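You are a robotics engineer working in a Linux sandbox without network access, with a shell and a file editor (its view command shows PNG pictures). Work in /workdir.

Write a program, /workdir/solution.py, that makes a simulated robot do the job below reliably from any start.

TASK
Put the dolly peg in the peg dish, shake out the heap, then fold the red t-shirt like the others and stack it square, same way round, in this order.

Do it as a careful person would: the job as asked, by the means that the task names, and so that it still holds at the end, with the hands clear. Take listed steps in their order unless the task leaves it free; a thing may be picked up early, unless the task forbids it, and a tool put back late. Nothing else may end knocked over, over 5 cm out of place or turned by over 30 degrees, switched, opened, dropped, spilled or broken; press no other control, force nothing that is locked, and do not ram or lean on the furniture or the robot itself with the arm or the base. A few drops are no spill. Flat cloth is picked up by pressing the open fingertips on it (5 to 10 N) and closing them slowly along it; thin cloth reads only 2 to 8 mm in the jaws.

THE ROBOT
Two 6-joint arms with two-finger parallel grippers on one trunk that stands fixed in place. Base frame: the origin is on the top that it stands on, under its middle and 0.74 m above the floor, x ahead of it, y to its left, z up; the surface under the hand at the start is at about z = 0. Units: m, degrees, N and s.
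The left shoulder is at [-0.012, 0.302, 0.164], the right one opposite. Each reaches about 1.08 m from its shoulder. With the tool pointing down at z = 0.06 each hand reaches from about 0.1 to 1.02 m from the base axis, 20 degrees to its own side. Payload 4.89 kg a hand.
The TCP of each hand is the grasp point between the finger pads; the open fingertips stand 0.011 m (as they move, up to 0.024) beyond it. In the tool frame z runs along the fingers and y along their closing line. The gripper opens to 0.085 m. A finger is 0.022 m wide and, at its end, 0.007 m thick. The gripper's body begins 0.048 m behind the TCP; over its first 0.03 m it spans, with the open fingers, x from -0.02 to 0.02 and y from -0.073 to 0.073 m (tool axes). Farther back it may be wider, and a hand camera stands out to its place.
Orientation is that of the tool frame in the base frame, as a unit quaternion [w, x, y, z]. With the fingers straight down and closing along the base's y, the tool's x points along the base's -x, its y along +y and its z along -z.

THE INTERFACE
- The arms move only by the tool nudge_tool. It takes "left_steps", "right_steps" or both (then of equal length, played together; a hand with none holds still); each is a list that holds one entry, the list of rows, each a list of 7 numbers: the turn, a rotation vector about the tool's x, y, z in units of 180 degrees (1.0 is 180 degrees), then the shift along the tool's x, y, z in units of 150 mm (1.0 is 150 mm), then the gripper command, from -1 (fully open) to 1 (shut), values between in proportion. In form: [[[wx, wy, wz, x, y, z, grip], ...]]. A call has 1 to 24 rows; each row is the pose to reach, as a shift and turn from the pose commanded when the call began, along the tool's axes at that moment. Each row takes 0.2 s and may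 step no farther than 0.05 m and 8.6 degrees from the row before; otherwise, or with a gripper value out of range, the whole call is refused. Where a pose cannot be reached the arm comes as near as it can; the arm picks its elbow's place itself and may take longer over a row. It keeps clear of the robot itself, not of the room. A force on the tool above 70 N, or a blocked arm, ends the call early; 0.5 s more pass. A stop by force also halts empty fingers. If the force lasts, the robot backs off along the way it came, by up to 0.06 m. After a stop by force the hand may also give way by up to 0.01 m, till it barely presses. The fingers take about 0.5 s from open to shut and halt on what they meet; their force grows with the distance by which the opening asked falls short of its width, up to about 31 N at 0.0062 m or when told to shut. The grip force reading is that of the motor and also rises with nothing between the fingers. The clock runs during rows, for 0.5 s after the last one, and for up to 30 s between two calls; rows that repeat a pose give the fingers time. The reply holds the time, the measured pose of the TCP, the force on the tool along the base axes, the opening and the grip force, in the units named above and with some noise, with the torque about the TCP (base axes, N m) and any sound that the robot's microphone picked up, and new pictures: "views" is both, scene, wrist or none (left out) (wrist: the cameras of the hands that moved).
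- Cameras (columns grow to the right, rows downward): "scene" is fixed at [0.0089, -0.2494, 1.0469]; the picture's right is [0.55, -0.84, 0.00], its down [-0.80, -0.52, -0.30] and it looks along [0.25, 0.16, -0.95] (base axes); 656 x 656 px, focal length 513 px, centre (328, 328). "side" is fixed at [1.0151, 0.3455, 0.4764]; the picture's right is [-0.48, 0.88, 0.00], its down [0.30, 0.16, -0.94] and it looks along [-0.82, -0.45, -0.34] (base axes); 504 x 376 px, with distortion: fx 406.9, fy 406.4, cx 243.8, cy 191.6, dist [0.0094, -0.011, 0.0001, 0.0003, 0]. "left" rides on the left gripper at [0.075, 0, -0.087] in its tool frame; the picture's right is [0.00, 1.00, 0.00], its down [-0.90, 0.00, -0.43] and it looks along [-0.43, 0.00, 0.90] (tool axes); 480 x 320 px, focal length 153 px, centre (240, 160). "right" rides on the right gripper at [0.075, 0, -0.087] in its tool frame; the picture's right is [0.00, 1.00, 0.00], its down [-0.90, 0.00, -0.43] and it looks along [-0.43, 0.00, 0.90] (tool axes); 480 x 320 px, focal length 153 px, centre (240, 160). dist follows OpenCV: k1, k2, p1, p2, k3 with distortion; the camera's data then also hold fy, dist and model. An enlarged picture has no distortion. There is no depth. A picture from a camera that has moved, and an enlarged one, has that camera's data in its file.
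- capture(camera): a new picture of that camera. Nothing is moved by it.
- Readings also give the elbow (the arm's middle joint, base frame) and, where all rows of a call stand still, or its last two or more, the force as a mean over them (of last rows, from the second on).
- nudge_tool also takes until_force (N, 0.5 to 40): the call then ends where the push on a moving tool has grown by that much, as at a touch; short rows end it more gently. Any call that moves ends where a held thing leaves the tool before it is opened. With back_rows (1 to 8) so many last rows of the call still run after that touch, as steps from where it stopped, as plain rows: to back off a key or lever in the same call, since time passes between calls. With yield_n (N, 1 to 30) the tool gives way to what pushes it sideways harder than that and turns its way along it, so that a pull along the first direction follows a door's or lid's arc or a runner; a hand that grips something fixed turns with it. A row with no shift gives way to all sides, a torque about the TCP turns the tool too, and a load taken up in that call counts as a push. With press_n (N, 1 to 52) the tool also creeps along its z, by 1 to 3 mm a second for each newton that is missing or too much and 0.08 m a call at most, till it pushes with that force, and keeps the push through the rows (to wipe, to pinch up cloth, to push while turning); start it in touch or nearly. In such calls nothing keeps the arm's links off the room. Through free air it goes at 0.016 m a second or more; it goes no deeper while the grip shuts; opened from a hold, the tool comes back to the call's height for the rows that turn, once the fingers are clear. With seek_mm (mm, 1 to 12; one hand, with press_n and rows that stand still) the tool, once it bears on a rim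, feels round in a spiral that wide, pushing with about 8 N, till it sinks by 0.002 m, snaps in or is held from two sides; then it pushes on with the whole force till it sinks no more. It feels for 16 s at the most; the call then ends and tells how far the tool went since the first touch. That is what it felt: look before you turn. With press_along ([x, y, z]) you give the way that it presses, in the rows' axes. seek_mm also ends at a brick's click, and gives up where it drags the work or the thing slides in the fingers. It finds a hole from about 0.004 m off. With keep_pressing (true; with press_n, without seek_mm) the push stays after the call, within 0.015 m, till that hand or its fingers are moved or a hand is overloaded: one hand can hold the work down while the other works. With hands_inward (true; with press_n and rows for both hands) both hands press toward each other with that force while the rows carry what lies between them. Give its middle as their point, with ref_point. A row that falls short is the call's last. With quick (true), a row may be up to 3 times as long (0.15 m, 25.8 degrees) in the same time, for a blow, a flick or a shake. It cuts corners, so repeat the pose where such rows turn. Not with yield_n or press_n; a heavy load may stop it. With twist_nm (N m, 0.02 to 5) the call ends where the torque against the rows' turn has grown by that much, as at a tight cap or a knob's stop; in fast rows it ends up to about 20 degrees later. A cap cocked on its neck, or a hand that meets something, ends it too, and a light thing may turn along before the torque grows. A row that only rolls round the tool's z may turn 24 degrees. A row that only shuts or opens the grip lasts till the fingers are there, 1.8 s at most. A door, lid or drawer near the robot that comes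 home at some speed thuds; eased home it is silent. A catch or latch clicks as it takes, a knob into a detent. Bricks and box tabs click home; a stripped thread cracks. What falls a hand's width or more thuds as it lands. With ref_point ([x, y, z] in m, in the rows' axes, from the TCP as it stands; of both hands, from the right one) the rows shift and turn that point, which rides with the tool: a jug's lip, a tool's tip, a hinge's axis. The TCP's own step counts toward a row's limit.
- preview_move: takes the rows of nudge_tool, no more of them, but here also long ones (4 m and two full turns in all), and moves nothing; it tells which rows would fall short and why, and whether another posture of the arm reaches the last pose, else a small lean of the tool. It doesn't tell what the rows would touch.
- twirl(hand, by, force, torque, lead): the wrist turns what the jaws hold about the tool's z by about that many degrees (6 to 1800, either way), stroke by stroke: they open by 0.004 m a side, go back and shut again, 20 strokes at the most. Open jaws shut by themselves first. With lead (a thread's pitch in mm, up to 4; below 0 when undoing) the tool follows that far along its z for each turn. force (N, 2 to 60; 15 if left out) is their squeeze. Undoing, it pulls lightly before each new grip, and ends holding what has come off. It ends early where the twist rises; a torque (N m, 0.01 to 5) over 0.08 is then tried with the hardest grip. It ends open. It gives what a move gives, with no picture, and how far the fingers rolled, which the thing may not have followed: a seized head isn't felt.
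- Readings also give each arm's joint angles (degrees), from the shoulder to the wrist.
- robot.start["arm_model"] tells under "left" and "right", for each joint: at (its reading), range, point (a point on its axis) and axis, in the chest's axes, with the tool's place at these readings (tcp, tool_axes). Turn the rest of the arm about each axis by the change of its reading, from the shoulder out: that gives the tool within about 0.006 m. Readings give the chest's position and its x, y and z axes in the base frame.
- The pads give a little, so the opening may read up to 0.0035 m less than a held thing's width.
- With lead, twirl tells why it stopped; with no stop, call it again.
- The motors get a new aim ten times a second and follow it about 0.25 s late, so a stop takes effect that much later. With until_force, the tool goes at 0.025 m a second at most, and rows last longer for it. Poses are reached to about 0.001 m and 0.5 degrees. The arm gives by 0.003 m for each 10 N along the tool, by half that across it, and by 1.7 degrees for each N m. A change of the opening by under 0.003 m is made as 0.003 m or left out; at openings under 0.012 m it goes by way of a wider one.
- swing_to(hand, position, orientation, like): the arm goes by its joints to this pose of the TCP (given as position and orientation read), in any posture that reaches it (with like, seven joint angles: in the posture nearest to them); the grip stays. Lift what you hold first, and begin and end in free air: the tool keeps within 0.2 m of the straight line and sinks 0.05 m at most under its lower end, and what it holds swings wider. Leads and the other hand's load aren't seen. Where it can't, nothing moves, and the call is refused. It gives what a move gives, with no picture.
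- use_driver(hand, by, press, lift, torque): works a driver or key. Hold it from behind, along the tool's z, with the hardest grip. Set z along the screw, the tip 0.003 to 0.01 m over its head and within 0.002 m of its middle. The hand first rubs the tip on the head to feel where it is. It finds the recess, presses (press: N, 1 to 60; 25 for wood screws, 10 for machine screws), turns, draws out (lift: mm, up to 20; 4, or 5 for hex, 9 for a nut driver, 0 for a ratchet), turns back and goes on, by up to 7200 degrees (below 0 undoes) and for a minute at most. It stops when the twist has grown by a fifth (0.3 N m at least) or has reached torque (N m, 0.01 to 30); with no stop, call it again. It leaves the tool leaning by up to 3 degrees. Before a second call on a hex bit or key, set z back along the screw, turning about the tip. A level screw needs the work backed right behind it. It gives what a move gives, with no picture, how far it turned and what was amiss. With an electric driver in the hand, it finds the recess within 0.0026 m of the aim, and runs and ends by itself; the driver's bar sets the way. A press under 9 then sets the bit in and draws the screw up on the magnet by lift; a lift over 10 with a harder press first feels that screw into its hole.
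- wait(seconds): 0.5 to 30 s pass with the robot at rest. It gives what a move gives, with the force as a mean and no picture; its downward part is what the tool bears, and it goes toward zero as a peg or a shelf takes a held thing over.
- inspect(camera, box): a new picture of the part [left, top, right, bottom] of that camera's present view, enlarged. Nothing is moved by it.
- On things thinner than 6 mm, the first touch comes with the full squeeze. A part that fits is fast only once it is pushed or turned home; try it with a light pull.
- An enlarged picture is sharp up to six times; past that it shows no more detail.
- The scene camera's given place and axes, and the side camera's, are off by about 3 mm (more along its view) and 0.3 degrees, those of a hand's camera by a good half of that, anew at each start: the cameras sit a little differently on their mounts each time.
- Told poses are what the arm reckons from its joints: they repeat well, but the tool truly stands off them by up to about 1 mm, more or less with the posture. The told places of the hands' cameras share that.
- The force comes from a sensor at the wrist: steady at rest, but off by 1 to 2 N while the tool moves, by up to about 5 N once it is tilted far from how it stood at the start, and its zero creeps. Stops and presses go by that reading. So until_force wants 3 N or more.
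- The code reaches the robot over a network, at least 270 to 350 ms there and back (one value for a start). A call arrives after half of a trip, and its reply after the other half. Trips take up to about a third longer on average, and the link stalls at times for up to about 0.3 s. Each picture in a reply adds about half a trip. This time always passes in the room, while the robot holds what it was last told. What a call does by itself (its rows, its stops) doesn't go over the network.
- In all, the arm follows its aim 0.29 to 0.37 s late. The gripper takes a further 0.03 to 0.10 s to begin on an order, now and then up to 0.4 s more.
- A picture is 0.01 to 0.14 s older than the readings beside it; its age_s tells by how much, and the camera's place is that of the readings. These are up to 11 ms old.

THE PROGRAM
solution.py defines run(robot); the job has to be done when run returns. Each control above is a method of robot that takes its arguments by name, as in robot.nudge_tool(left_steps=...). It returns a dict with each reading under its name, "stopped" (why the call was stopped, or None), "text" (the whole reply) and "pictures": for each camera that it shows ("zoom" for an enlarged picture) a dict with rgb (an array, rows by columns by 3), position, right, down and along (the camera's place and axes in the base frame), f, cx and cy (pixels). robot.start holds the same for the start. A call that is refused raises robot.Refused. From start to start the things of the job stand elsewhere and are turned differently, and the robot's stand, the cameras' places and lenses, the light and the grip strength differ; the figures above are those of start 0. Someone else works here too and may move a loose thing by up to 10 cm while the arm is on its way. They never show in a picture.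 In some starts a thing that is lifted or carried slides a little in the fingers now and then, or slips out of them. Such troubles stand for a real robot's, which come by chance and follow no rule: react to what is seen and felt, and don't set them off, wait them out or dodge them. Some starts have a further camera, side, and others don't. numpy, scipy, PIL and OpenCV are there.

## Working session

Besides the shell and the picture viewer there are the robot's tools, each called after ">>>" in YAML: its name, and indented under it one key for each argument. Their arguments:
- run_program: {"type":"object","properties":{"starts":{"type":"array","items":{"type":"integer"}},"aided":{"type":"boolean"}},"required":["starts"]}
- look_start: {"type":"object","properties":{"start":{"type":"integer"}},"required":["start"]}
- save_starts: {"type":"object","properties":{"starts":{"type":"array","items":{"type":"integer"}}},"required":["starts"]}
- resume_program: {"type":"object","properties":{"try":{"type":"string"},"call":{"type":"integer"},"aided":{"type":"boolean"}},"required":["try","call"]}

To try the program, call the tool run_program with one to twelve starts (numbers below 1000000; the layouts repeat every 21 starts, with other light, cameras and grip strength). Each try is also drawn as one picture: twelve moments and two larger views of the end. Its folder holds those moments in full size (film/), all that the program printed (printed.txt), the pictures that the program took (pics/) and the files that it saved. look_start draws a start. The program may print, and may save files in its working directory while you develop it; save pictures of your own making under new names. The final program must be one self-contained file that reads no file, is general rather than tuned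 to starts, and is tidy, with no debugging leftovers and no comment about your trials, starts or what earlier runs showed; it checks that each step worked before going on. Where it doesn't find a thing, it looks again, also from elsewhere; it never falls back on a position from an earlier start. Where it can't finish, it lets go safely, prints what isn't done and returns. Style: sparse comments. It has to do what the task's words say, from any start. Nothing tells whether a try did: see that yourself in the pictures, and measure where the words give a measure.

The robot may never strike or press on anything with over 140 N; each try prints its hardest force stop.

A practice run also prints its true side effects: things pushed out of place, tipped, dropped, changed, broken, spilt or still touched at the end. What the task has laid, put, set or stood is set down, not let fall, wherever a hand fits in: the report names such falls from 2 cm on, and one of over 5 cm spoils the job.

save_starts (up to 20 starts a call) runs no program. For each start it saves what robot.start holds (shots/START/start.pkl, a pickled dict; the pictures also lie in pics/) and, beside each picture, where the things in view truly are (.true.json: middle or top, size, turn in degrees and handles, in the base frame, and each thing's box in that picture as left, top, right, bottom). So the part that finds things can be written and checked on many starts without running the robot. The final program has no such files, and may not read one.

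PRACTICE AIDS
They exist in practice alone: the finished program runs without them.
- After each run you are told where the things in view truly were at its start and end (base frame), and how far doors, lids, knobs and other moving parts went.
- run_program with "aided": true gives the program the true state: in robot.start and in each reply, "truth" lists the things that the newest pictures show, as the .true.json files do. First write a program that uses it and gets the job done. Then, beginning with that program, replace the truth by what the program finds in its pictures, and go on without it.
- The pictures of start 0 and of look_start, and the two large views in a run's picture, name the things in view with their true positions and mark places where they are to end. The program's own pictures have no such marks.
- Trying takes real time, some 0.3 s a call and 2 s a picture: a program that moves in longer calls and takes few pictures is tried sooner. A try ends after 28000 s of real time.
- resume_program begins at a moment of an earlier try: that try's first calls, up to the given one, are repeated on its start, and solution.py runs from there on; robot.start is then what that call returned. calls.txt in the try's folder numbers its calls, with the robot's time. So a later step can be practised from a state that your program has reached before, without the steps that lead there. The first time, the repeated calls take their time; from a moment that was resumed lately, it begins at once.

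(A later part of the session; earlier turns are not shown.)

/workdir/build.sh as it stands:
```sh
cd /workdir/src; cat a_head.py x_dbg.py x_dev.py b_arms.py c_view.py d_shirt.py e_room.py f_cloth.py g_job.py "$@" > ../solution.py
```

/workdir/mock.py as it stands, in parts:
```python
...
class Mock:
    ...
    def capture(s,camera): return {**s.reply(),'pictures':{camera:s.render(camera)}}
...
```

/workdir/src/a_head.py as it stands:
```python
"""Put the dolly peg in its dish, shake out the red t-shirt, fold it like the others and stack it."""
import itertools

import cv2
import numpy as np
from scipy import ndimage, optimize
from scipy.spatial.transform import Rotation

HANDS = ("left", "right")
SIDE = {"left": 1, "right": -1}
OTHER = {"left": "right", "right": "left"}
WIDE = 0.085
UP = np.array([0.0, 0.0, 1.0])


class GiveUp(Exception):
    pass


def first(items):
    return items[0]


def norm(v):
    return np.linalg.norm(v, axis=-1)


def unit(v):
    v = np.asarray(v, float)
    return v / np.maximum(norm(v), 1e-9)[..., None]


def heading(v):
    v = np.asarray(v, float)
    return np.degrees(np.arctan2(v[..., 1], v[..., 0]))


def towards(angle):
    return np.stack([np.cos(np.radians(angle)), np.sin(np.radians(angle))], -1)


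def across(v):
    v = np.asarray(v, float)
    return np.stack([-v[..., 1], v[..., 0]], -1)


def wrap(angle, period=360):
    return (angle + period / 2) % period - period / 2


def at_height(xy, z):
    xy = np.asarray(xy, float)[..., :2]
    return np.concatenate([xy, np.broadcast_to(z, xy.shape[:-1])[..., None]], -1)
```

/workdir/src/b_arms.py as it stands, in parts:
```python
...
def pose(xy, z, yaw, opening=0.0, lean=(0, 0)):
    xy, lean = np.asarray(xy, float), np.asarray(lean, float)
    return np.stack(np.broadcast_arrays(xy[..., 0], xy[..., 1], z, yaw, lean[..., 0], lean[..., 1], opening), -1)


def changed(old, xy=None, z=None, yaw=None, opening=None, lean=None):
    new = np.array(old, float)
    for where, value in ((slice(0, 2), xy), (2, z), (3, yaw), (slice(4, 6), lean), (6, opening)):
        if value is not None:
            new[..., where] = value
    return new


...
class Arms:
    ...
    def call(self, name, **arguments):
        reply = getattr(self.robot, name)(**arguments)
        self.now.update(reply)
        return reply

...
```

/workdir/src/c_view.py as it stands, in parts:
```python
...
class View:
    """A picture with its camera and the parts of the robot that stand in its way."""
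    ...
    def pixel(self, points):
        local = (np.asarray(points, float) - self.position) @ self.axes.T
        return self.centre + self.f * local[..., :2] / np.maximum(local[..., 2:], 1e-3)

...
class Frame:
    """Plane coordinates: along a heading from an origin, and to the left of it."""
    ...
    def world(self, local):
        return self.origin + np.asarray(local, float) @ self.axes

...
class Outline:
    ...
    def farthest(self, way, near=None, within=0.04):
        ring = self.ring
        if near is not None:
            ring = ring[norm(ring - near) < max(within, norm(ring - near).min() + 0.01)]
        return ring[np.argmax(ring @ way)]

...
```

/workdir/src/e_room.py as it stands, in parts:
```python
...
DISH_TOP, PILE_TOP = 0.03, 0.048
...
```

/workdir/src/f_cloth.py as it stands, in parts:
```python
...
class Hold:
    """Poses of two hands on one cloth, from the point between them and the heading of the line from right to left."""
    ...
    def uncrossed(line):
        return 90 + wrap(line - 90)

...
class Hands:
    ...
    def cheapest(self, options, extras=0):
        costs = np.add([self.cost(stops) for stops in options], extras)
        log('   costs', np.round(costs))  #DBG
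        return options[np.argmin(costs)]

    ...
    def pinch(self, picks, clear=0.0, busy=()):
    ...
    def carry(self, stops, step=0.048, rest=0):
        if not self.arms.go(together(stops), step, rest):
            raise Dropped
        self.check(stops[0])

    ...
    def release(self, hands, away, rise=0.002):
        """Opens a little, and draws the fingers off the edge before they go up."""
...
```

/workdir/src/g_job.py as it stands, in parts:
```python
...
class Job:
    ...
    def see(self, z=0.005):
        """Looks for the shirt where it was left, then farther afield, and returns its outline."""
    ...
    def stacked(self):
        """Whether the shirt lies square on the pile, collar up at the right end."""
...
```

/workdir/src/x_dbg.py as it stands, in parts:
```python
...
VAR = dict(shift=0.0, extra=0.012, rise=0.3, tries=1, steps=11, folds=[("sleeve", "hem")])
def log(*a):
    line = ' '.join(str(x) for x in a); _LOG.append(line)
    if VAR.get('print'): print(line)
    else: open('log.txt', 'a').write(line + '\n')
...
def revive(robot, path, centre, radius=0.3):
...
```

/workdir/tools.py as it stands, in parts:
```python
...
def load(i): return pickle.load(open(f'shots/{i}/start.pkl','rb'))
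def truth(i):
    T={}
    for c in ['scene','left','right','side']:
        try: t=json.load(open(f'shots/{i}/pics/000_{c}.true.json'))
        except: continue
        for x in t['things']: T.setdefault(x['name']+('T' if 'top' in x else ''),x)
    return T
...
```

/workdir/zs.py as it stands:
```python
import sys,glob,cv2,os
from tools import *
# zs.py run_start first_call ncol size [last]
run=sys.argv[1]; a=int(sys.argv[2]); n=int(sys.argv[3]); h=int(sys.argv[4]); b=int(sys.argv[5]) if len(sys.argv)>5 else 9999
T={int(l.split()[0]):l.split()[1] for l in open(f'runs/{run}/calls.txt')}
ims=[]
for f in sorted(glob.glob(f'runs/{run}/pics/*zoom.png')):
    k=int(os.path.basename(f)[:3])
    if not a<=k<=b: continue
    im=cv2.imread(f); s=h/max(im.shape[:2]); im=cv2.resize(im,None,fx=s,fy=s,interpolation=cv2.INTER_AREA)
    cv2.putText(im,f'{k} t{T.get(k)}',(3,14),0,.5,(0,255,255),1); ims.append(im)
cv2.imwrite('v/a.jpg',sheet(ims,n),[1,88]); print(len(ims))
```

View /workdir/v/a1.jpg

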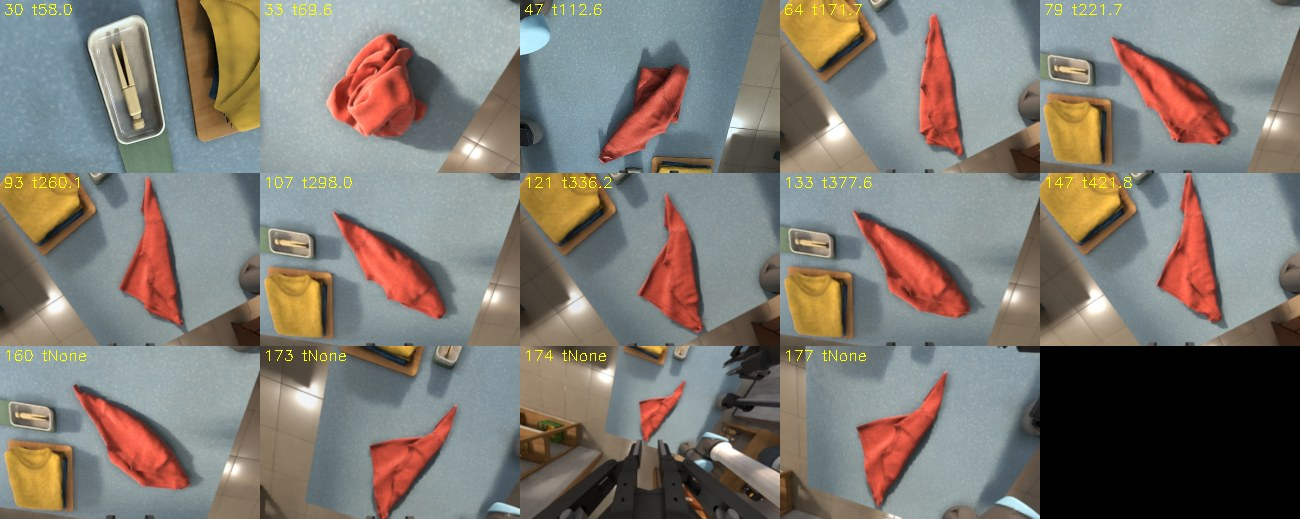

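View /workdir/v/a.jpg

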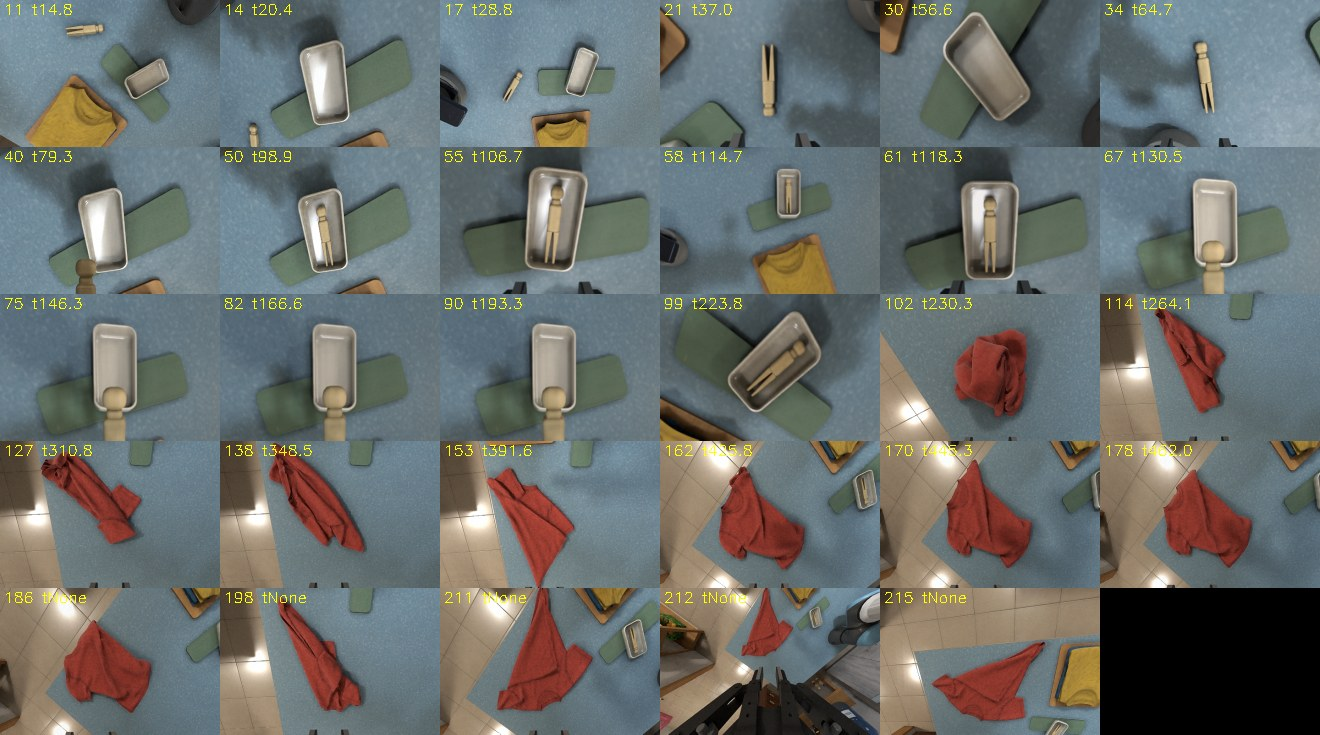

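```bash
cd /workdir && cat > src/x_dev.py <<'EOF'
def dev(robot):
    if VAR.get('mock'): return False
    VAR['start'] = int(_os.getcwd().split('start')[-1].split('_')[0])
    if robot.start['time_s'] > 1:
        exec(open('/workdir/exp.py').read(), globals())
        experiment(robot)
        return True
    return False
EOF
cat > exp.py <<'EOF'
STRIPS = {3: ('015', (0.5, 0.126), 15), 10: ('015', (0.479, 0.181), 46), 0: ('015', (0.441, -0.151), 120)}
def snap(job, centre, radius=0.2, cams=('side',)):
    for c in cams:
        pic = job.robot.capture(camera=c)['pictures'][c] if c not in SNAP else SNAP[c]
        SNAP[c] = pic
        v = View(pic); px = v.pixel(np.array(centre)); r = v.f * radius / norm(np.array(centre) - v.position)
        box = [max(px[0] - r * 1.3, 0), max(px[1] - r, 0), min(px[0] + r * 1.3, v.size[0]), min(px[1] + r, v.size[1])]
        job.arms.call('inspect', camera=c, box=[int(b) for b in box])
SNAP = {}
def tlog(job, tag):
    log(tag, round(job.arms.now['time_s']), 'real', round(_t.time() - _T0), [{k: v for k, v in x.items() if k not in ('name', 'box')} for x in job.arms.now.get('truth', []) if x['name'] == 'red t-shirt'])
def experiment(robot):
    run, centre, angle = STRIPS[VAR['start']]
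    job = revive(robot, f'/workdir/runs/{run}_start{VAR["start"]}/state.pkl', centre)
    self = job
    outline = job.see(); tlog(job, 'strip')
    middle, a, length, width = outline.box()
    a = angle + wrap(a - angle, 180)
    shirt = Frame(middle - towards(a) * length / 2, a)
    ahead, aside = shirt.axes
    options = []
    for order in (1, -1):
        corners = {h: outline.farthest(ahead + 1.2 * SIDE[h] * order * aside) for h in HANDS}
        for yaws in itertools.product(*[self.hands.yaws(h, corners[h], ahead) for h in HANDS]):
            hold = Hold({h: pose(corners[h] - 0.016 * SIDE[h] * order * aside - 0.008 * ahead, 0, yaw, 0.04,
                                 -6 * ahead - 8 * SIDE[h] * order * aside) for h, yaw in zip(HANDS, yaws)}, 8)
            options.append([hold.picks, hold.at(shirt.world((0.02, 0)), 0.03, hold.line, -20 * ahead)])
    hold = Hold(self.hands.cheapest(options)[0], 8)
    s0 = shirt.local(hold.middle)[0]
    log('halve', s0, hold.width)
    self.hands.pinch(hold.picks, 0.016)
    line = Hold.uncrossed(shirt.angle + 90)
    hold.width += 0.01
    at = lambda s, z, lean=0: hold.at(shirt.world((s, 0)), z, line, -lean * ahead)
    self.hands.carry([at(s0 - 0.02, 0.06), at(s0 - 0.09, 0.14), at(0.21, 0.19)], 0.03)
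    snap(job, at_height(shirt.world((0.2, 0)), 0.08))
    self.hands.carry([at(0.12, 0.13, 10)], 0.03)
    snap(job, at_height(shirt.world((0.2, 0)), 0.08))
    self.hands.carry([at(0.02, 0.035, 25)], 0.03, rest=1)
    snap(job, at_height(shirt.world((0.12, 0)), 0.04), 0.15)
    self.hands.release(HANDS, -ahead, 0.015)
    job.centre, job.radius = shirt.world((0.11, 0)), 0.17
    outline = job.see(0.015); tlog(job, 'package')
    snap(job, at_height(shirt.world((0.12, 0)), 0.04), 0.15)
    local = shirt.local(outline.ring); log('extent', local.min(0).round(3), local.max(0).round(3))
    # carry
    ahead = -ahead; aside = -aside
    middle = shirt.world((local.min(0) + local.max(0)) / 2)
    options = []
    for order in (1, -1):
        corners = {h: outline.farthest(ahead + 1.0 * SIDE[h] * order * aside) for h in HANDS}
        for yaws in itertools.product(*[self.hands.yaws(h, corners[h], aside) for h in HANDS]):
            hold = Hold({h: pose(corners[h] - 0.016 * SIDE[h] * order * aside - 0.03 * ahead, 0, yaw, 0.055,
                                 -10 * SIDE[h] * order * aside) for h, yaw in zip(HANDS, yaws)}, 10)
            line = Hold.uncrossed(job.pile.angle + 90 * order)
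            options.append([hold.picks, hold.at(job.pile.world((-0.12, 0)), 0.26, line), hold.at(job.pile.world((0.08, 0)), 0.07, line)])
    stops = self.hands.cheapest(options); hold = Hold(stops[0], 10)
    line = Hold.uncrossed(heading(stops[1]['left'][:2] - stops[1]['right'][:2]))
    self.hands.pinch(hold.picks, 0.02)
    snap(job, at_height(shirt.world((0.12, 0)), 0.04), 0.15)
    over = lambda s, z: hold.at(job.pile.world((s, 0)), PILE_TOP + z, line)
    self.hands.carry([hold.at(hold.middle - 0.03 * ahead, 0.1, hold.line), hold.at(hold.middle - 0.12 * ahead, 0.3, hold.line), over(-0.125, 0.25)], rest=3)
    snap(job, at_height(job.pile.origin, 0.17))
    self.hands.carry([over(-0.125, 0.2), over(-0.1, 0.15), over(-0.02, 0.1)], 0.03)
    snap(job, at_height(job.pile.origin, 0.12))
    self.hands.carry([over(0.075, 0.02)], 0.03, rest=1)
    snap(job, at_height(job.pile.origin, 0.08), 0.15)
    ways = {}
    for h in HANDS:
        here = changed(self.arms.sent[h], opening=0.04); out = SIDE[h] * towards(line)
        ways[h] = [here, here, changed(here, here[:2] + 0.03 * out, here[2] + 0.015), changed(here, here[:2] + 0.04 * out, here[2] + 0.09)]
    self.arms.run(ways, 0.03)
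    job.centre, job.radius = job.pile.origin, 0.17
    job.stacked(); tlog(job, 'end')
    snap(job, at_height(job.pile.origin, 0.06), 0.15)
EOF
sh build.sh
```

```text
(no output)
```

>>> resume_program:
  try: "015_start3"
  call: 96
  aided: true

```text
start 3: the program ran to its end; ended at 353 s after 34 calls; force stops 0; side effects: none; picture: runs/016_start3/film.png
truly, at the start (base frame, m): dolly peg middle [0.396, -0.307, 0.016], turned 104.0 degrees; peg dish top [0.382, -0.175, 0.012], turned 96.0 degrees; red t-shirt middle [0.295, 0.345, 0.032], its own corners (two of the hem, then the upper outer ends) [[0.313, 0.353, 0.021], [0.293, 0.359, 0.001], [0.275, 0.286, 0.001], [0.274, 0.45, 0.007]], the middle of its top edge [0.233, 0.35, 0.001], 19% lying open; folded yellow t-shirt middle [0.602, -0.26, 0.039], turned 90.0 degrees; folded blue t-shirt middle [0.603, -0.25, 0.018], turned 87.0 degrees; linen board middle [0.603, -0.255, 0.004], turned 88.0 degrees; peg dish middle [0.382, -0.175, 0.02], turned 96.0 degrees; peg board middle [0.389, -0.235, 0.004], turned 96.0 degrees
truly, at the end (base frame, m): dolly peg middle [0.382, -0.174, 0.02], turned 96.0 degrees; peg dish top [0.382, -0.175, 0.012], turned 96.0 degrees; red t-shirt middle [0.608, -0.259, 0.065], its own corners (two of the hem, then the upper outer ends) [[0.54, -0.291, 0.052], [0.529, -0.223, 0.054], [0.595, -0.303, 0.066], [0.592, -0.203, 0.063]], the middle of its top edge [0.492, -0.241, 0.051], 27% lying open; folded yellow t-shirt middle [0.602, -0.26, 0.039], turned 90.0 degrees; folded blue t-shirt middle [0.603, -0.25, 0.018], turned 87.0 degrees; linen board middle [0.603, -0.255, 0.004], turned 88.0 degrees; peg board middle [0.389, -0.235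, 0.004], turned 96.0 degrees; peg dish middle [0.382, -0.175, 0.02], turned 96.0 degrees
```

>>> resume_program:
  try: "015_start10"
  call: 95
  aided: true

```text
start 10: the program crashed; ended at 343 s after 26 calls; force stops 0; side effects: child tee is still touched; picture: runs/017_start10/film.png
truly, at the start (base frame, m): dolly peg middle [0.06, -0.108, 0.016], turned 134.0 degrees; peg dish top [0.147, -0.056, 0.012], turned 45.0 degrees; red t-shirt middle [0.458, 0.348, 0.032], its own corners (two of the hem, then the upper outer ends) [[0.477, 0.347, 0.021], [0.462, 0.361, 0.001], [0.412, 0.304, 0.001], [0.487, 0.451, 0.007]], the middle of its top edge [0.405, 0.381, 0.001], 19% lying open
truly, at the end (base frame, m): dolly peg middle [0.147, -0.056, 0.02], turned 45.0 degrees; peg dish top [0.147, -0.056, 0.012], turned 45.0 degrees; red t-shirt middle [0.278, -0.305, 0.101], its own corners (two of the hem, then the upper outer ends) [[0.218, -0.338, 0.151], [0.256, -0.288, 0.128], [0.288, -0.258, 0.107], [0.222, -0.39, 0.092]], the middle of its top edge [0.212, -0.283, 0.152], 18% lying open; folded yellow t-shirt middle [0.213, -0.261, 0.039], turned 54.0 degrees; folded blue t-shirt middle [0.213, -0.257, 0.018], turned 52.0 degrees; linen board middle [0.217, -0.257, 0.004], turned 53.0 degrees; peg dish middle [0.147, -0.056, 0.02], turned 45.0 degrees; peg board middle [0.105, -0.099, 0.004], turned 45.0 degrees
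Traceback (most recent call last):
  File "solution.py", line 1603, in run
    if dev(robot): return  #DBG
       ~~~^^^^^^^
  File "solution.py", line 90, in dev
    experiment(robot)
    ~~~~~~~~~~^^^^^^^
  File "<string>", line 64, in experiment
  File "solution.py", line 1052, in carry
    raise Dropped
<run_path>.Dropped
```

```bash
cd /workdir; ls -la --time-style=full-iso runs | tail -4; for d in $(ls -d runs/* | tail -2); do echo $d; ls -la --time-style=full-iso $d | head; cat $d/log.txt | cut -c1-420; done
```

```text
drwxr-xr-x  4 agent agent 4096 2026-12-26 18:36:35.265754342 +0000 015_start6
drwxr-xr-x  4 agent agent 4096 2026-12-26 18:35:18.621751110 +0000 015_start8
drwxr-xr-x  4 agent agent 4096 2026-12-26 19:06:22.577829728 +0000 016_start3
drwxr-xr-x  4 agent agent 4096 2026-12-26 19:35:12.753902704 +0000 017_start10
runs/016_start3
total 1256
drwxr-xr-x  4 agent agent    4096 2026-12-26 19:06:22.577829728 +0000 .
drwxr-xr-x 57 agent agent    4096 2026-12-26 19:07:51.469833478 +0000 ..
-rw-r--r--  1 agent agent    2723 1970-01-01 00:00:00.000000000 +0000 calls.txt
drwxr-xr-x  2 agent agent    4096 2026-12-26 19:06:22.573829728 +0000 film
-rw-r--r--  1 agent agent 1174322 1970-01-01 00:00:00.000000000 +0000 film.png
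-rw-r--r--  1 agent agent    1789 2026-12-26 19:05:13.239194333 +0000 log.txt
drwxr-xr-x  2 agent agent    4096 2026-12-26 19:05:14.816184491 +0000 pics
-rw-r--r--  1 agent agent       0 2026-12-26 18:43:31.988522337 +0000 printed.txt
-rw-r--r--  1 agent agent   85944 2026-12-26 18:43:31.673937092 +0000 solution.py
handedness [18. 19. 10.  7. 91. 61. 75. 61.]
see 285 [ 0.501  0.125 14.296  0.438  0.183] 0.074 [(0.51, 0.027)]
strip 285 real 824 [{'centre': [0.508, 0.128, 0.007], 'corners': [[0.27, 0.158, 0.013], [0.317, -0.012, 0.007], [0.717, 0.105, 0.002], [0.67, 0.256, 0.008]], 'top_z': 0.027, 'own_corners': [[0.307, 0.05, 0.01], [0.289, 0.094, 0.012], [0.604, 0.121, 0.016], [0.597, 0.217, 0.02]], 'lies_open': 0.51, 'neck': [0.701, 0.183, 0.002]}]
   costs [16.  7. 34. 20. 87. 86. 94. 98.]
halve 0.41024393655392755 0.12603961834125257
   pinched {'left': ([0.67, 0.232, 0.004], [-76.0, -4.0, -9.0], 0.006, 7.8), 'right': ([0.703, 0.115, 0.004], [104.0, -8.0, 6.0], 0.0031, 7.9)}
see 318 [ 0.365  0.092 14.258  0.223  0.186] 0.038 [(0.28, 0.04)]
package 318 real 1034 [{'centre': [0.379, 0.097, 0.013], 'corners': [[0.249, 0.137, 0.018], [0.288, -0.005, 0.011], [0.487, 0.033, 0.028], [0.449, 0.209, 0.007]], 'top_z': 0.04, 'own_corners': [[0.308, 0.048, 0.007], [0.29, 0.101, 0.008], [0.38, 0.055, 0.011], [0.343, 0.143, 0.009]], 'lies_open': 0.28, 'neck': [0.263, 0.072, 0.002]}]
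extent [-0.033 -0.091] [0.19  0.095]
   costs [5479. 3211. 7644. 5413.  324.   69.  304.   43.]
   pinched {'left': ([0.28, 0.125, 0.006], [14.0, 3.0, -9.0], 0.0072, 6.9), 'right': ([0.316, 0.021, 0.009], [14.0, -25.0, 10.0], 0.0043, 9.1)}
see 352 [  0.591  -0.257 174.412   0.231   0.192] 0.038 [(0.27, 0.091)]
stacked [0.015 0.012 0.003 0.003] collar 0.066 fill 0.84
end 352 real 1301 [{'centre': [0.608, -0.259, 0.065], 'corners': [[0.485, -0.323, 0.057], [0.682, -0.357, 0.08], [0.714, -0.175, 0.067], [0.496, -0.171, 0.067]], 'top_z': 0.091, 'own_corners': [[0.54, -0.291, 0.052], [0.529, -0.223, 0.054], [0.595, -0.303, 0.066], [0.592, -0.203, 0.063]], 'lies_open': 0.27, 'neck': [0.492, -0.241, 0.051]}]
runs/017_start10
total 1280
drwxr-xr-x  4 agent agent    4096 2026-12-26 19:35:12.753902704 +0000 .
drwxr-xr-x 57 agent agent    4096 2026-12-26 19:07:51.469833478 +0000 ..
-rw-r--r--  1 agent agent    2535 1970-01-01 00:00:00.000000000 +0000 calls.txt
drwxr-xr-x  2 agent agent    4096 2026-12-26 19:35:12.745902704 +0000 film
-rw-r--r--  1 agent agent 1194626 1970-01-01 00:00:00.000000000 +0000 film.png
-rw-r--r--  1 agent agent    1722 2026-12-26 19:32:28.437895774 +0000 log.txt
drwxr-xr-x  2 agent agent    4096 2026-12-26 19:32:02.476830209 +0000 pics
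-rw-r--r--  1 agent agent     545 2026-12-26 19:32:28.437895774 +0000 printed.txt
-rw-r--r--  1 agent agent   85944 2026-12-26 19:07:51.477343584 +0000 solution.py
handedness [ 16. 118.  21. 122. 121. 210.  80. 173.]
see 287 [ 0.479  0.181 46.139  0.434  0.184] 0.073 [(0.5, 0.04)]
strip 287 real 1133 [{'centre': [0.491, 0.191, 0.008], 'corners': [[0.564, 0.373, 0.016], [0.283, 0.073, 0.005], [0.403, -0.031, 0.013], [0.69, 0.263, 0.005]], 'top_z': 0.04, 'own_corners': [[0.368, 0.002, 0.019], [0.355, 0.059, 0.018], [0.493, 0.288, 0.024], [0.586, 0.227, 0.023]], 'lies_open': 0.5, 'neck': [0.634, 0.319, 0.002]}]
   costs [30. 30. 68. 55. 55. 61. 84. 88.]
halve 0.40807483244897663 0.13169763292983133
   pinched {'left': ([0.566, 0.357, 0.003], [-44.0, 2.0, -10.0], 0.0083, 7.5), 'right': ([0.67, 0.272, 0.006], [-44.0, -7.0, 16.0], 0.002, 7.4)}
see 319 [ 0.389  0.079 53.047  0.229  0.19 ] 0.037 [(0.26, 0.042)]
package 319 real 1334 [{'centre': [0.394, 0.092, 0.014], 'corners': [[0.383, 0.223, 0.018], [0.268, 0.066, 0.029], [0.367, -0.036, 0.032], [0.523, 0.102, 0.013]], 'top_z': 0.042, 'own_corners': [[0.369, 0.004, 0.007], [0.353, 0.058, 0.014], [0.346, 0.108, 0.009], [0.475, 0.042, 0.014]], 'lies_open': 0.26, 'neck': [0.329, 0.014, 0.002]}]
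extent [-0.03  -0.097] [0.193 0.101]
   costs [4857. 2539. 7014. 4746.  557.   74.  540.   42.]
   pinched {'left': ([0.298, 0.077, 0.005], [46.0, 12.0, -15.0], 0.006, 9.0), 'right': ([0.375, -0.008, 0.005], [46.0, -7.0, 7.0], 0.0088, 9.1)}
   STOP None ["right hand out of reach, approached as far as the arm can: row 8 (row 8: the arm would meet the robot's body; short by 0.026 m and 4.0 degrees)"] {'left': ([0.26, -0.22, 0.15, -31.69, -17.31, -28.06, 0.0], [0.26, -0.23, 0.14, -31.76, -17.5, -28.39, 0.0]), 'right': ([0.19, -0.32, 0.15, -31.69, -26.27, 10.62, 0.0], [0.21, -0.33, 0.16, -31.73, -22.8, 13.69, 0.0])} gap 0.054
```

```bash
cd /workdir && python3 zs.py 016_start3 0 3 430 && cp v/a.jpg v/a1.jpg; python3 zs.py 017_start10 0 3 430
```

```text
13
9
```

View /workdir/v/a1.jpg

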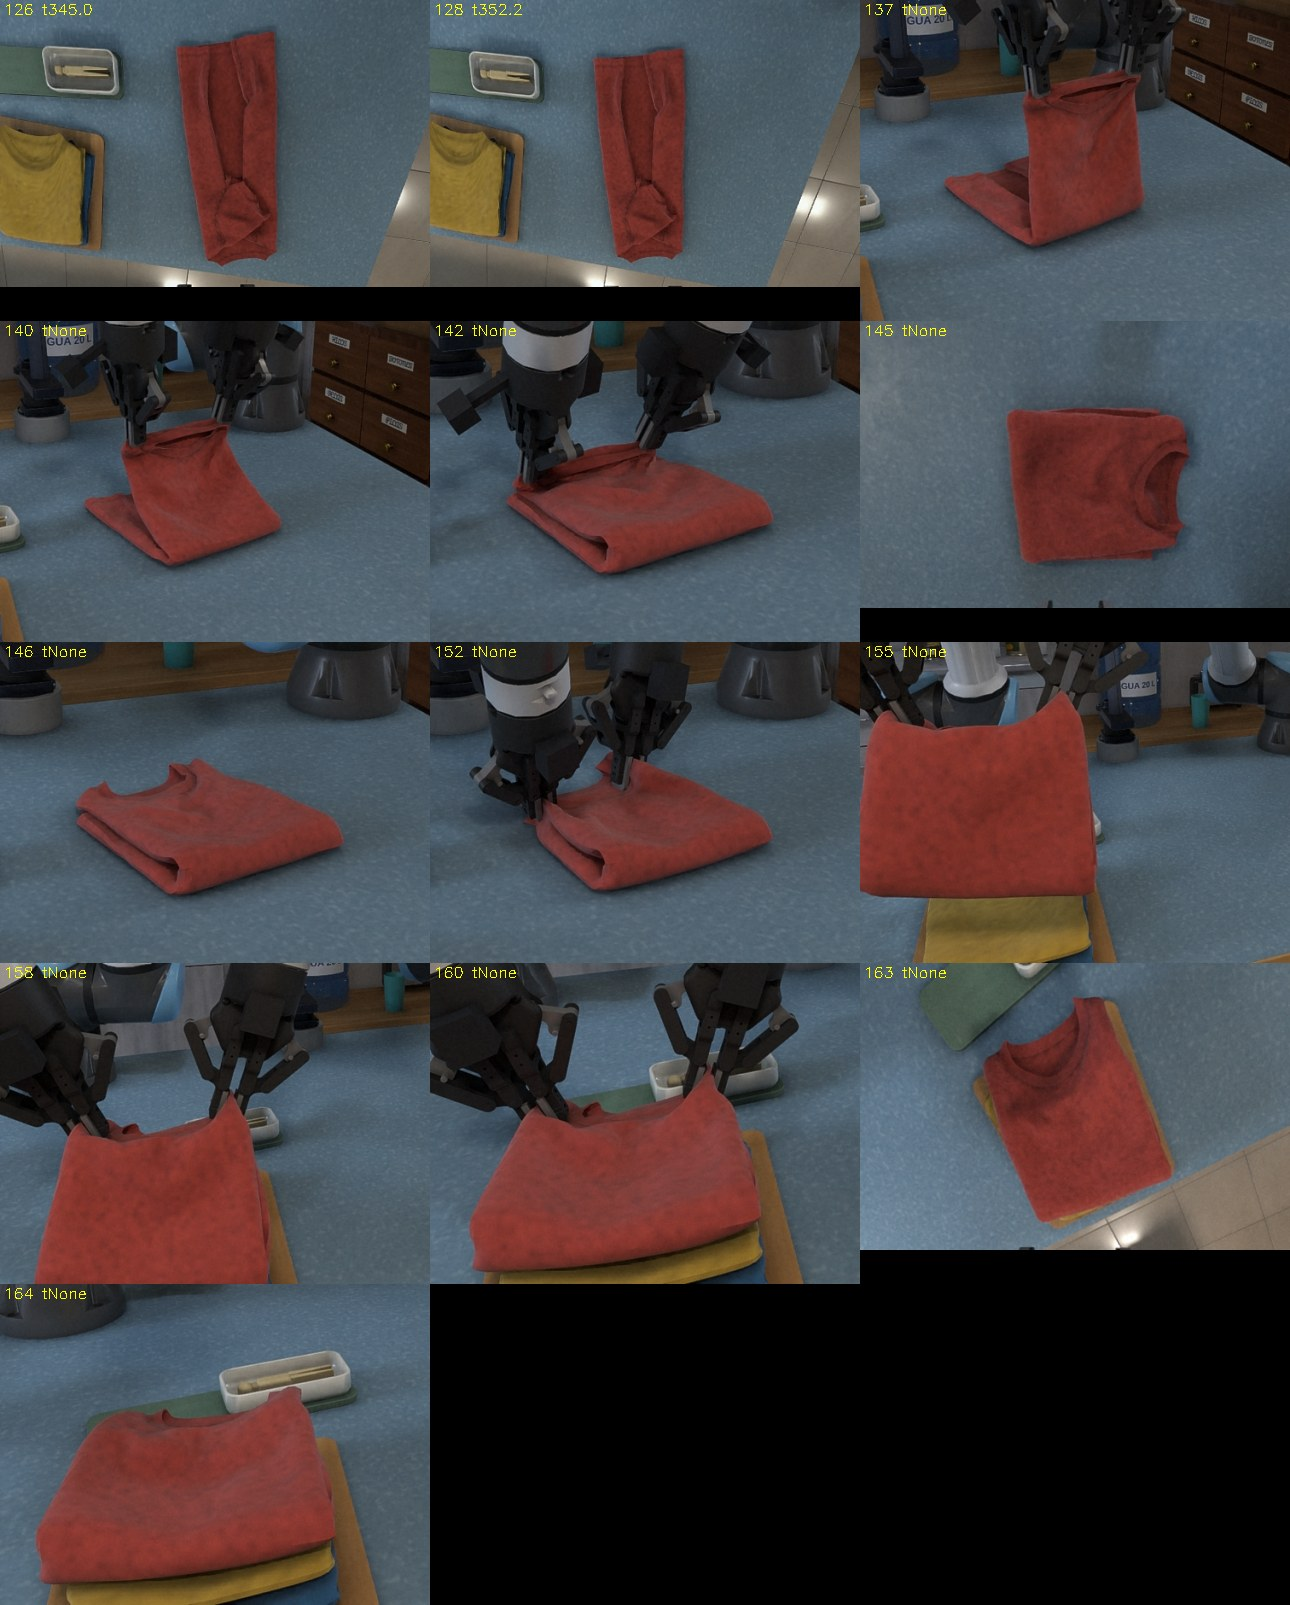

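View /workdir/v/a.jpg

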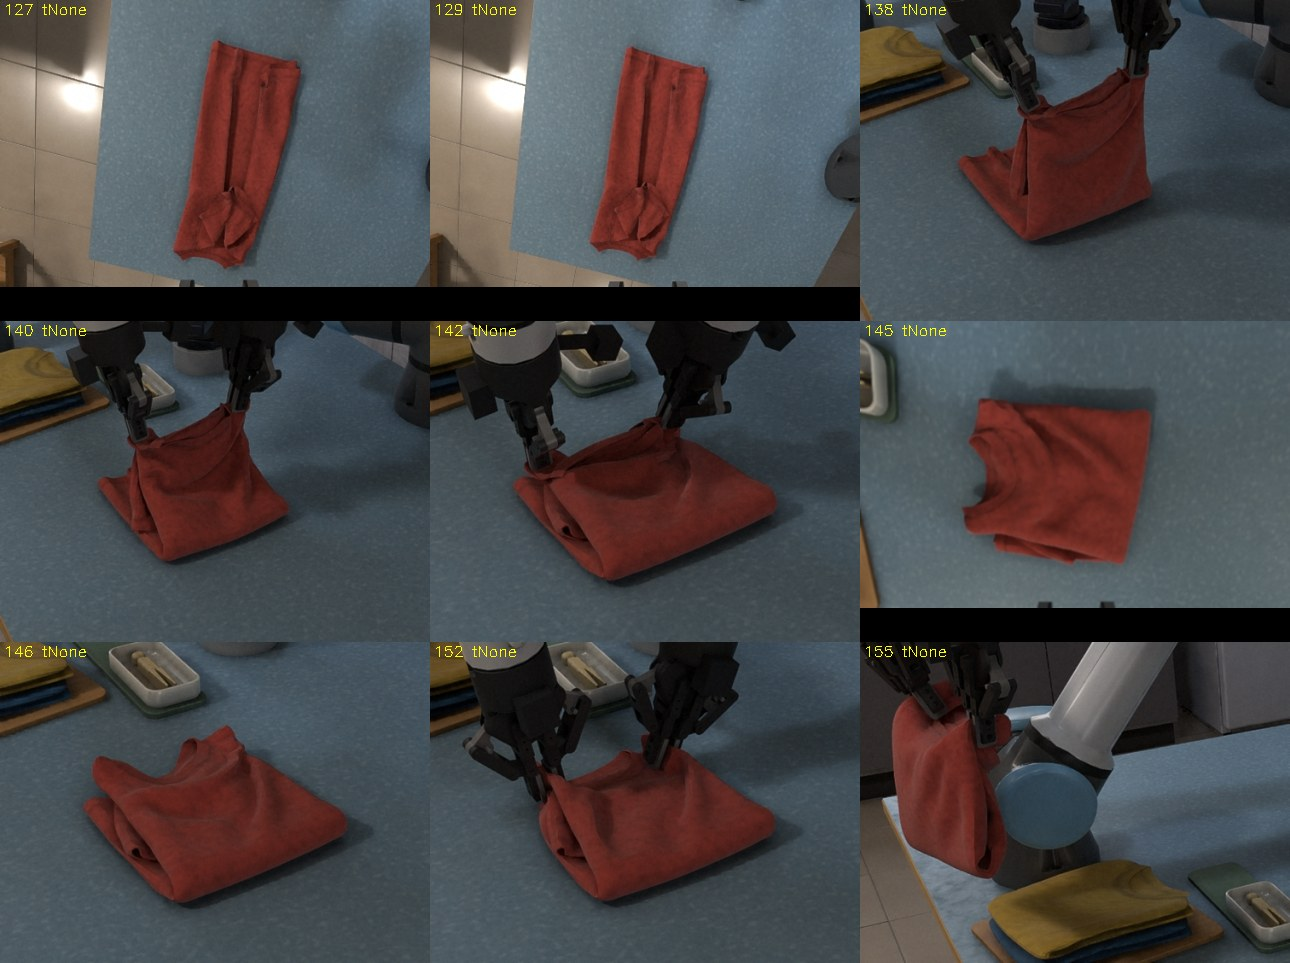

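```bash
cd /workdir && cat sh.py | head -30; grep -h "STOP" runs/01[345]*/log.txt | grep -o "(row[^)]*)" | sed 's/row [0-9]*: //; s/short by.*//' | sort | uniq -c; python3 - <<'EOF'
import json,numpy as np
from tools import *
for i in range(21):
    T=truth(i)
    y=[v for k,v in T.items() if 'yellow' in k]
    d=[v for k,v in T.items() if k=='peg dish']
    s=load(i)
    print(i, np.round(s['arm_model']['right']['point'][0],3), y and {k:y[0][k] for k in y[0] if k not in('box','name')}, d and d[0]['centre'])
EOF
cat lay.json | head -c 600
```

```text
import sys,glob,cv2
from tools import *
# sh.py run pattern ncol scale
run,pat=sys.argv[1],sys.argv[2]; n=int(sys.argv[3]); h=int(sys.argv[4])
fs=[]
for r in run.split(','):
    g=[]
    for p in pat.split(','): g+=glob.glob(f'runs/{r}/{p}')
    fs+=sorted(g)
ims=[]
for f in fs:
    im=cv2.imread(f); s=h/max(im.shape[:2]); im=cv2.resize(im,None,fx=s,fy=s,interpolation=cv2.INTER_AREA)
    cv2.putText(im,f.split('/')[1].split('start')[-1]+':'+f.split('/')[-1][:-4],(3,14),0,.5,(0,255,255),1); ims.append(im)
cv2.imwrite('v/a.jpg',sheet(ims,n),[1,90]); print(len(ims))
      1 (the arm would meet the other arm; 
0 [ 0.06 -0.42  0.  ] [] [0.31, 0.09, 0.02]
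1 [ 0.06 -0.42  0.  ] {'centre': [0.555, -0.202, 0.039], 'size': [0.189, 0.229, 0.021], 'yaw': 91.0, 'tilt': 0, 'foot_top_z': [0.029, 0.05]} [0.308, -0.205, 0.02]
2 [ 0.06 -0.42  0.  ] {'centre': [0.289, -0.19, 0.039], 'size': [0.189, 0.229, 0.021], 'yaw': 45.0, 'tilt': 0, 'foot_top_z': [0.029, 0.05]} [0.228, 0.051, 0.02]
3 [ 0.06 -0.42  0.  ] {'centre': [0.602, -0.26, 0.039], 'size': [0.189, 0.229, 0.021], 'yaw': 90.0, 'tilt': 0, 'foot_top_z': [0.029, 0.05]} [0.382, -0.175, 0.02]
4 [ 0.06 -0.42  0.  ] [] []
5 [ 0.06 -0.42  0.  ] {'centre': [0.393, 0.046, 0.039], 'size': [0.189, 0.229, 0.021], 'yaw': 43.0, 'tilt': 0, 'foot_top_z': [0.029, 0.05]} [0.27, 0.274, 0.02]
6 [ 0.06 -0.42  0.  ] {'centre': [0.603, -0.161, 0.039], 'size': [0.189, 0.229, 0.021], 'yaw': 95.0, 'tilt': 0, 'foot_top_z': [0.029, 0.05]} [0.406, -0.177, 0.02]
7 [ 0.06 -0.42  0.  ] {'centre': [0.579, -0.178, 0.039], 'size': [0.189, 0.229, 0.021], 'yaw': 86.0, 'tilt': 0, 'foot_top_z': [0.029, 0.05]} [0.338, -0.149, 0.019]
8 [ 0.06 -0.42  0.  ] {'centre': [0.424, -0.211, 0.039], 'size': [0.189, 0.229, 0.021], 'yaw': 89.0, 'tilt': 0, 'foot_top_z': [0.029, 0.05]} [0.235, -0.127, 0.02]
9 [ 0.06 -0.42  0.  ] {'centre': [0.285, -0.189, 0.039], 'size': [0.189, 0.229, 0.021], 'yaw': 44.0, 'tilt': 0, 'foot_top_z': [0.029, 0.05]} []
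10 [ 0.06 -0.42  0.  ] [] []
11 [ 0.06 -0.42  0.  ] {'centre': [0.585, -0.085, 0.039], 'size': [0.189, 0.229, 0.021], 'yaw': 90.0, 'tilt': 0, 'foot_top_z': [0.029, 0.05]} [0.355, -0.118, 0.02]
12 [ 0.06 -0.42  0.  ] {'centre': [0.279, -0.222, 0.039], 'size': [0.189, 0.229, 0.021], 'yaw': 46.0, 'tilt': 0, 'foot_top_z': [0.029, 0.05]} [0.199, -0.021, 0.02]
13 [ 0.06 -0.42  0.  ] {'centre': [0.586, -0.231, 0.039], 'size': [0.189, 0.229, 0.021], 'yaw': 86.0, 'tilt': 0, 'foot_top_z': [0.029, 0.05]} [0.372, -0.159, 0.02]
14 [ 0.06 -0.42  0.  ] {'centre': [0.248, -0.225, 0.039], 'size': [0.189, 0.229, 0.021], 'yaw': 52.0, 'tilt': 0, 'foot_top_z': [0.029, 0.05]} [0.134, -0.057, 0.02]
15 [ 0.06 -0.42  0.  ] {'centre': [0.228, -0.246, 0.039], 'size': [0.189, 0.229, 0.021], 'yaw': 43.0, 'tilt': 0, 'foot_top_z': [0.029, 0.05]} [0.121, -0.075, 0.02]
16 [ 0.06 -0.42  0.  ] {'centre': [0.589, -0.233, 0.039], 'size': [0.189, 0.229, 0.021], 'yaw': 100.0, 'tilt': 0, 'foot_top_z': [0.029, 0.05]} [0.381, -0.153, 0.02]
17 [ 0.06 -0.42  0.  ] [] []
18 [ 0.06 -0.42  0.  ] {'centre': [0.533, -0.166, 0.039], 'size': [0.189, 0.229, 0.021], 'yaw': 101.0, 'tilt': 0, 'foot_top_z': [0.029, 0.05]} [0.335, -0.086, 0.02]
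19 [ 0.06 -0.42  0.  ] {'centre': [0.549, -0.171, 0.039], 'size': [0.189, 0.229, 0.021], 'yaw': 89.0, 'tilt': 0, 'foot_top_z': [0.029, 0.05]} [0.335, -0.137, 0.02]
20 [ 0.06 -0.42  0.  ] {'centre': [0.483, 0.091, 0.039], 'size': [0.189, 0.229, 0.021], 'yaw': 48.0, 'tilt': 0, 'foot_top_z': [0.029, 0.05]} [0.341, 0.226, 0.02]
{"0": {"dish": [0.31, 0.09, -90.0], "peg": [0.318, 0.229, -53.0], "heap": [0.305, -0.455], "board": [0.31, 0.15, -90.0]}, "1": {"pile": [0.555, -0.202, 91.0], "linen": [0.556, -0.197, 90.0], "blue": [0.556, -0.194, 89.0], "dish": [0.308, -0.205, 62.0], "peg": [0.31, -0.331, -28.0], "heap": [0.359, 0.355], "board": [0.337, -0.208, 81.0]}, "2": {"pile": [0.289, -0.19, 45.0], "linen": [0.294, -0.188, 44.0], "blue": [0.297, -0.185, 42.0], "dish": [0.228, 0.051, 42.0], "peg": [0.101, -0.084, -136.0], "heap": [0.614, 0.416], "board": [0.183, 0.011, 42.0]}, "3": {"pile": [0.602, -0.26, 90.0], "linen"
```

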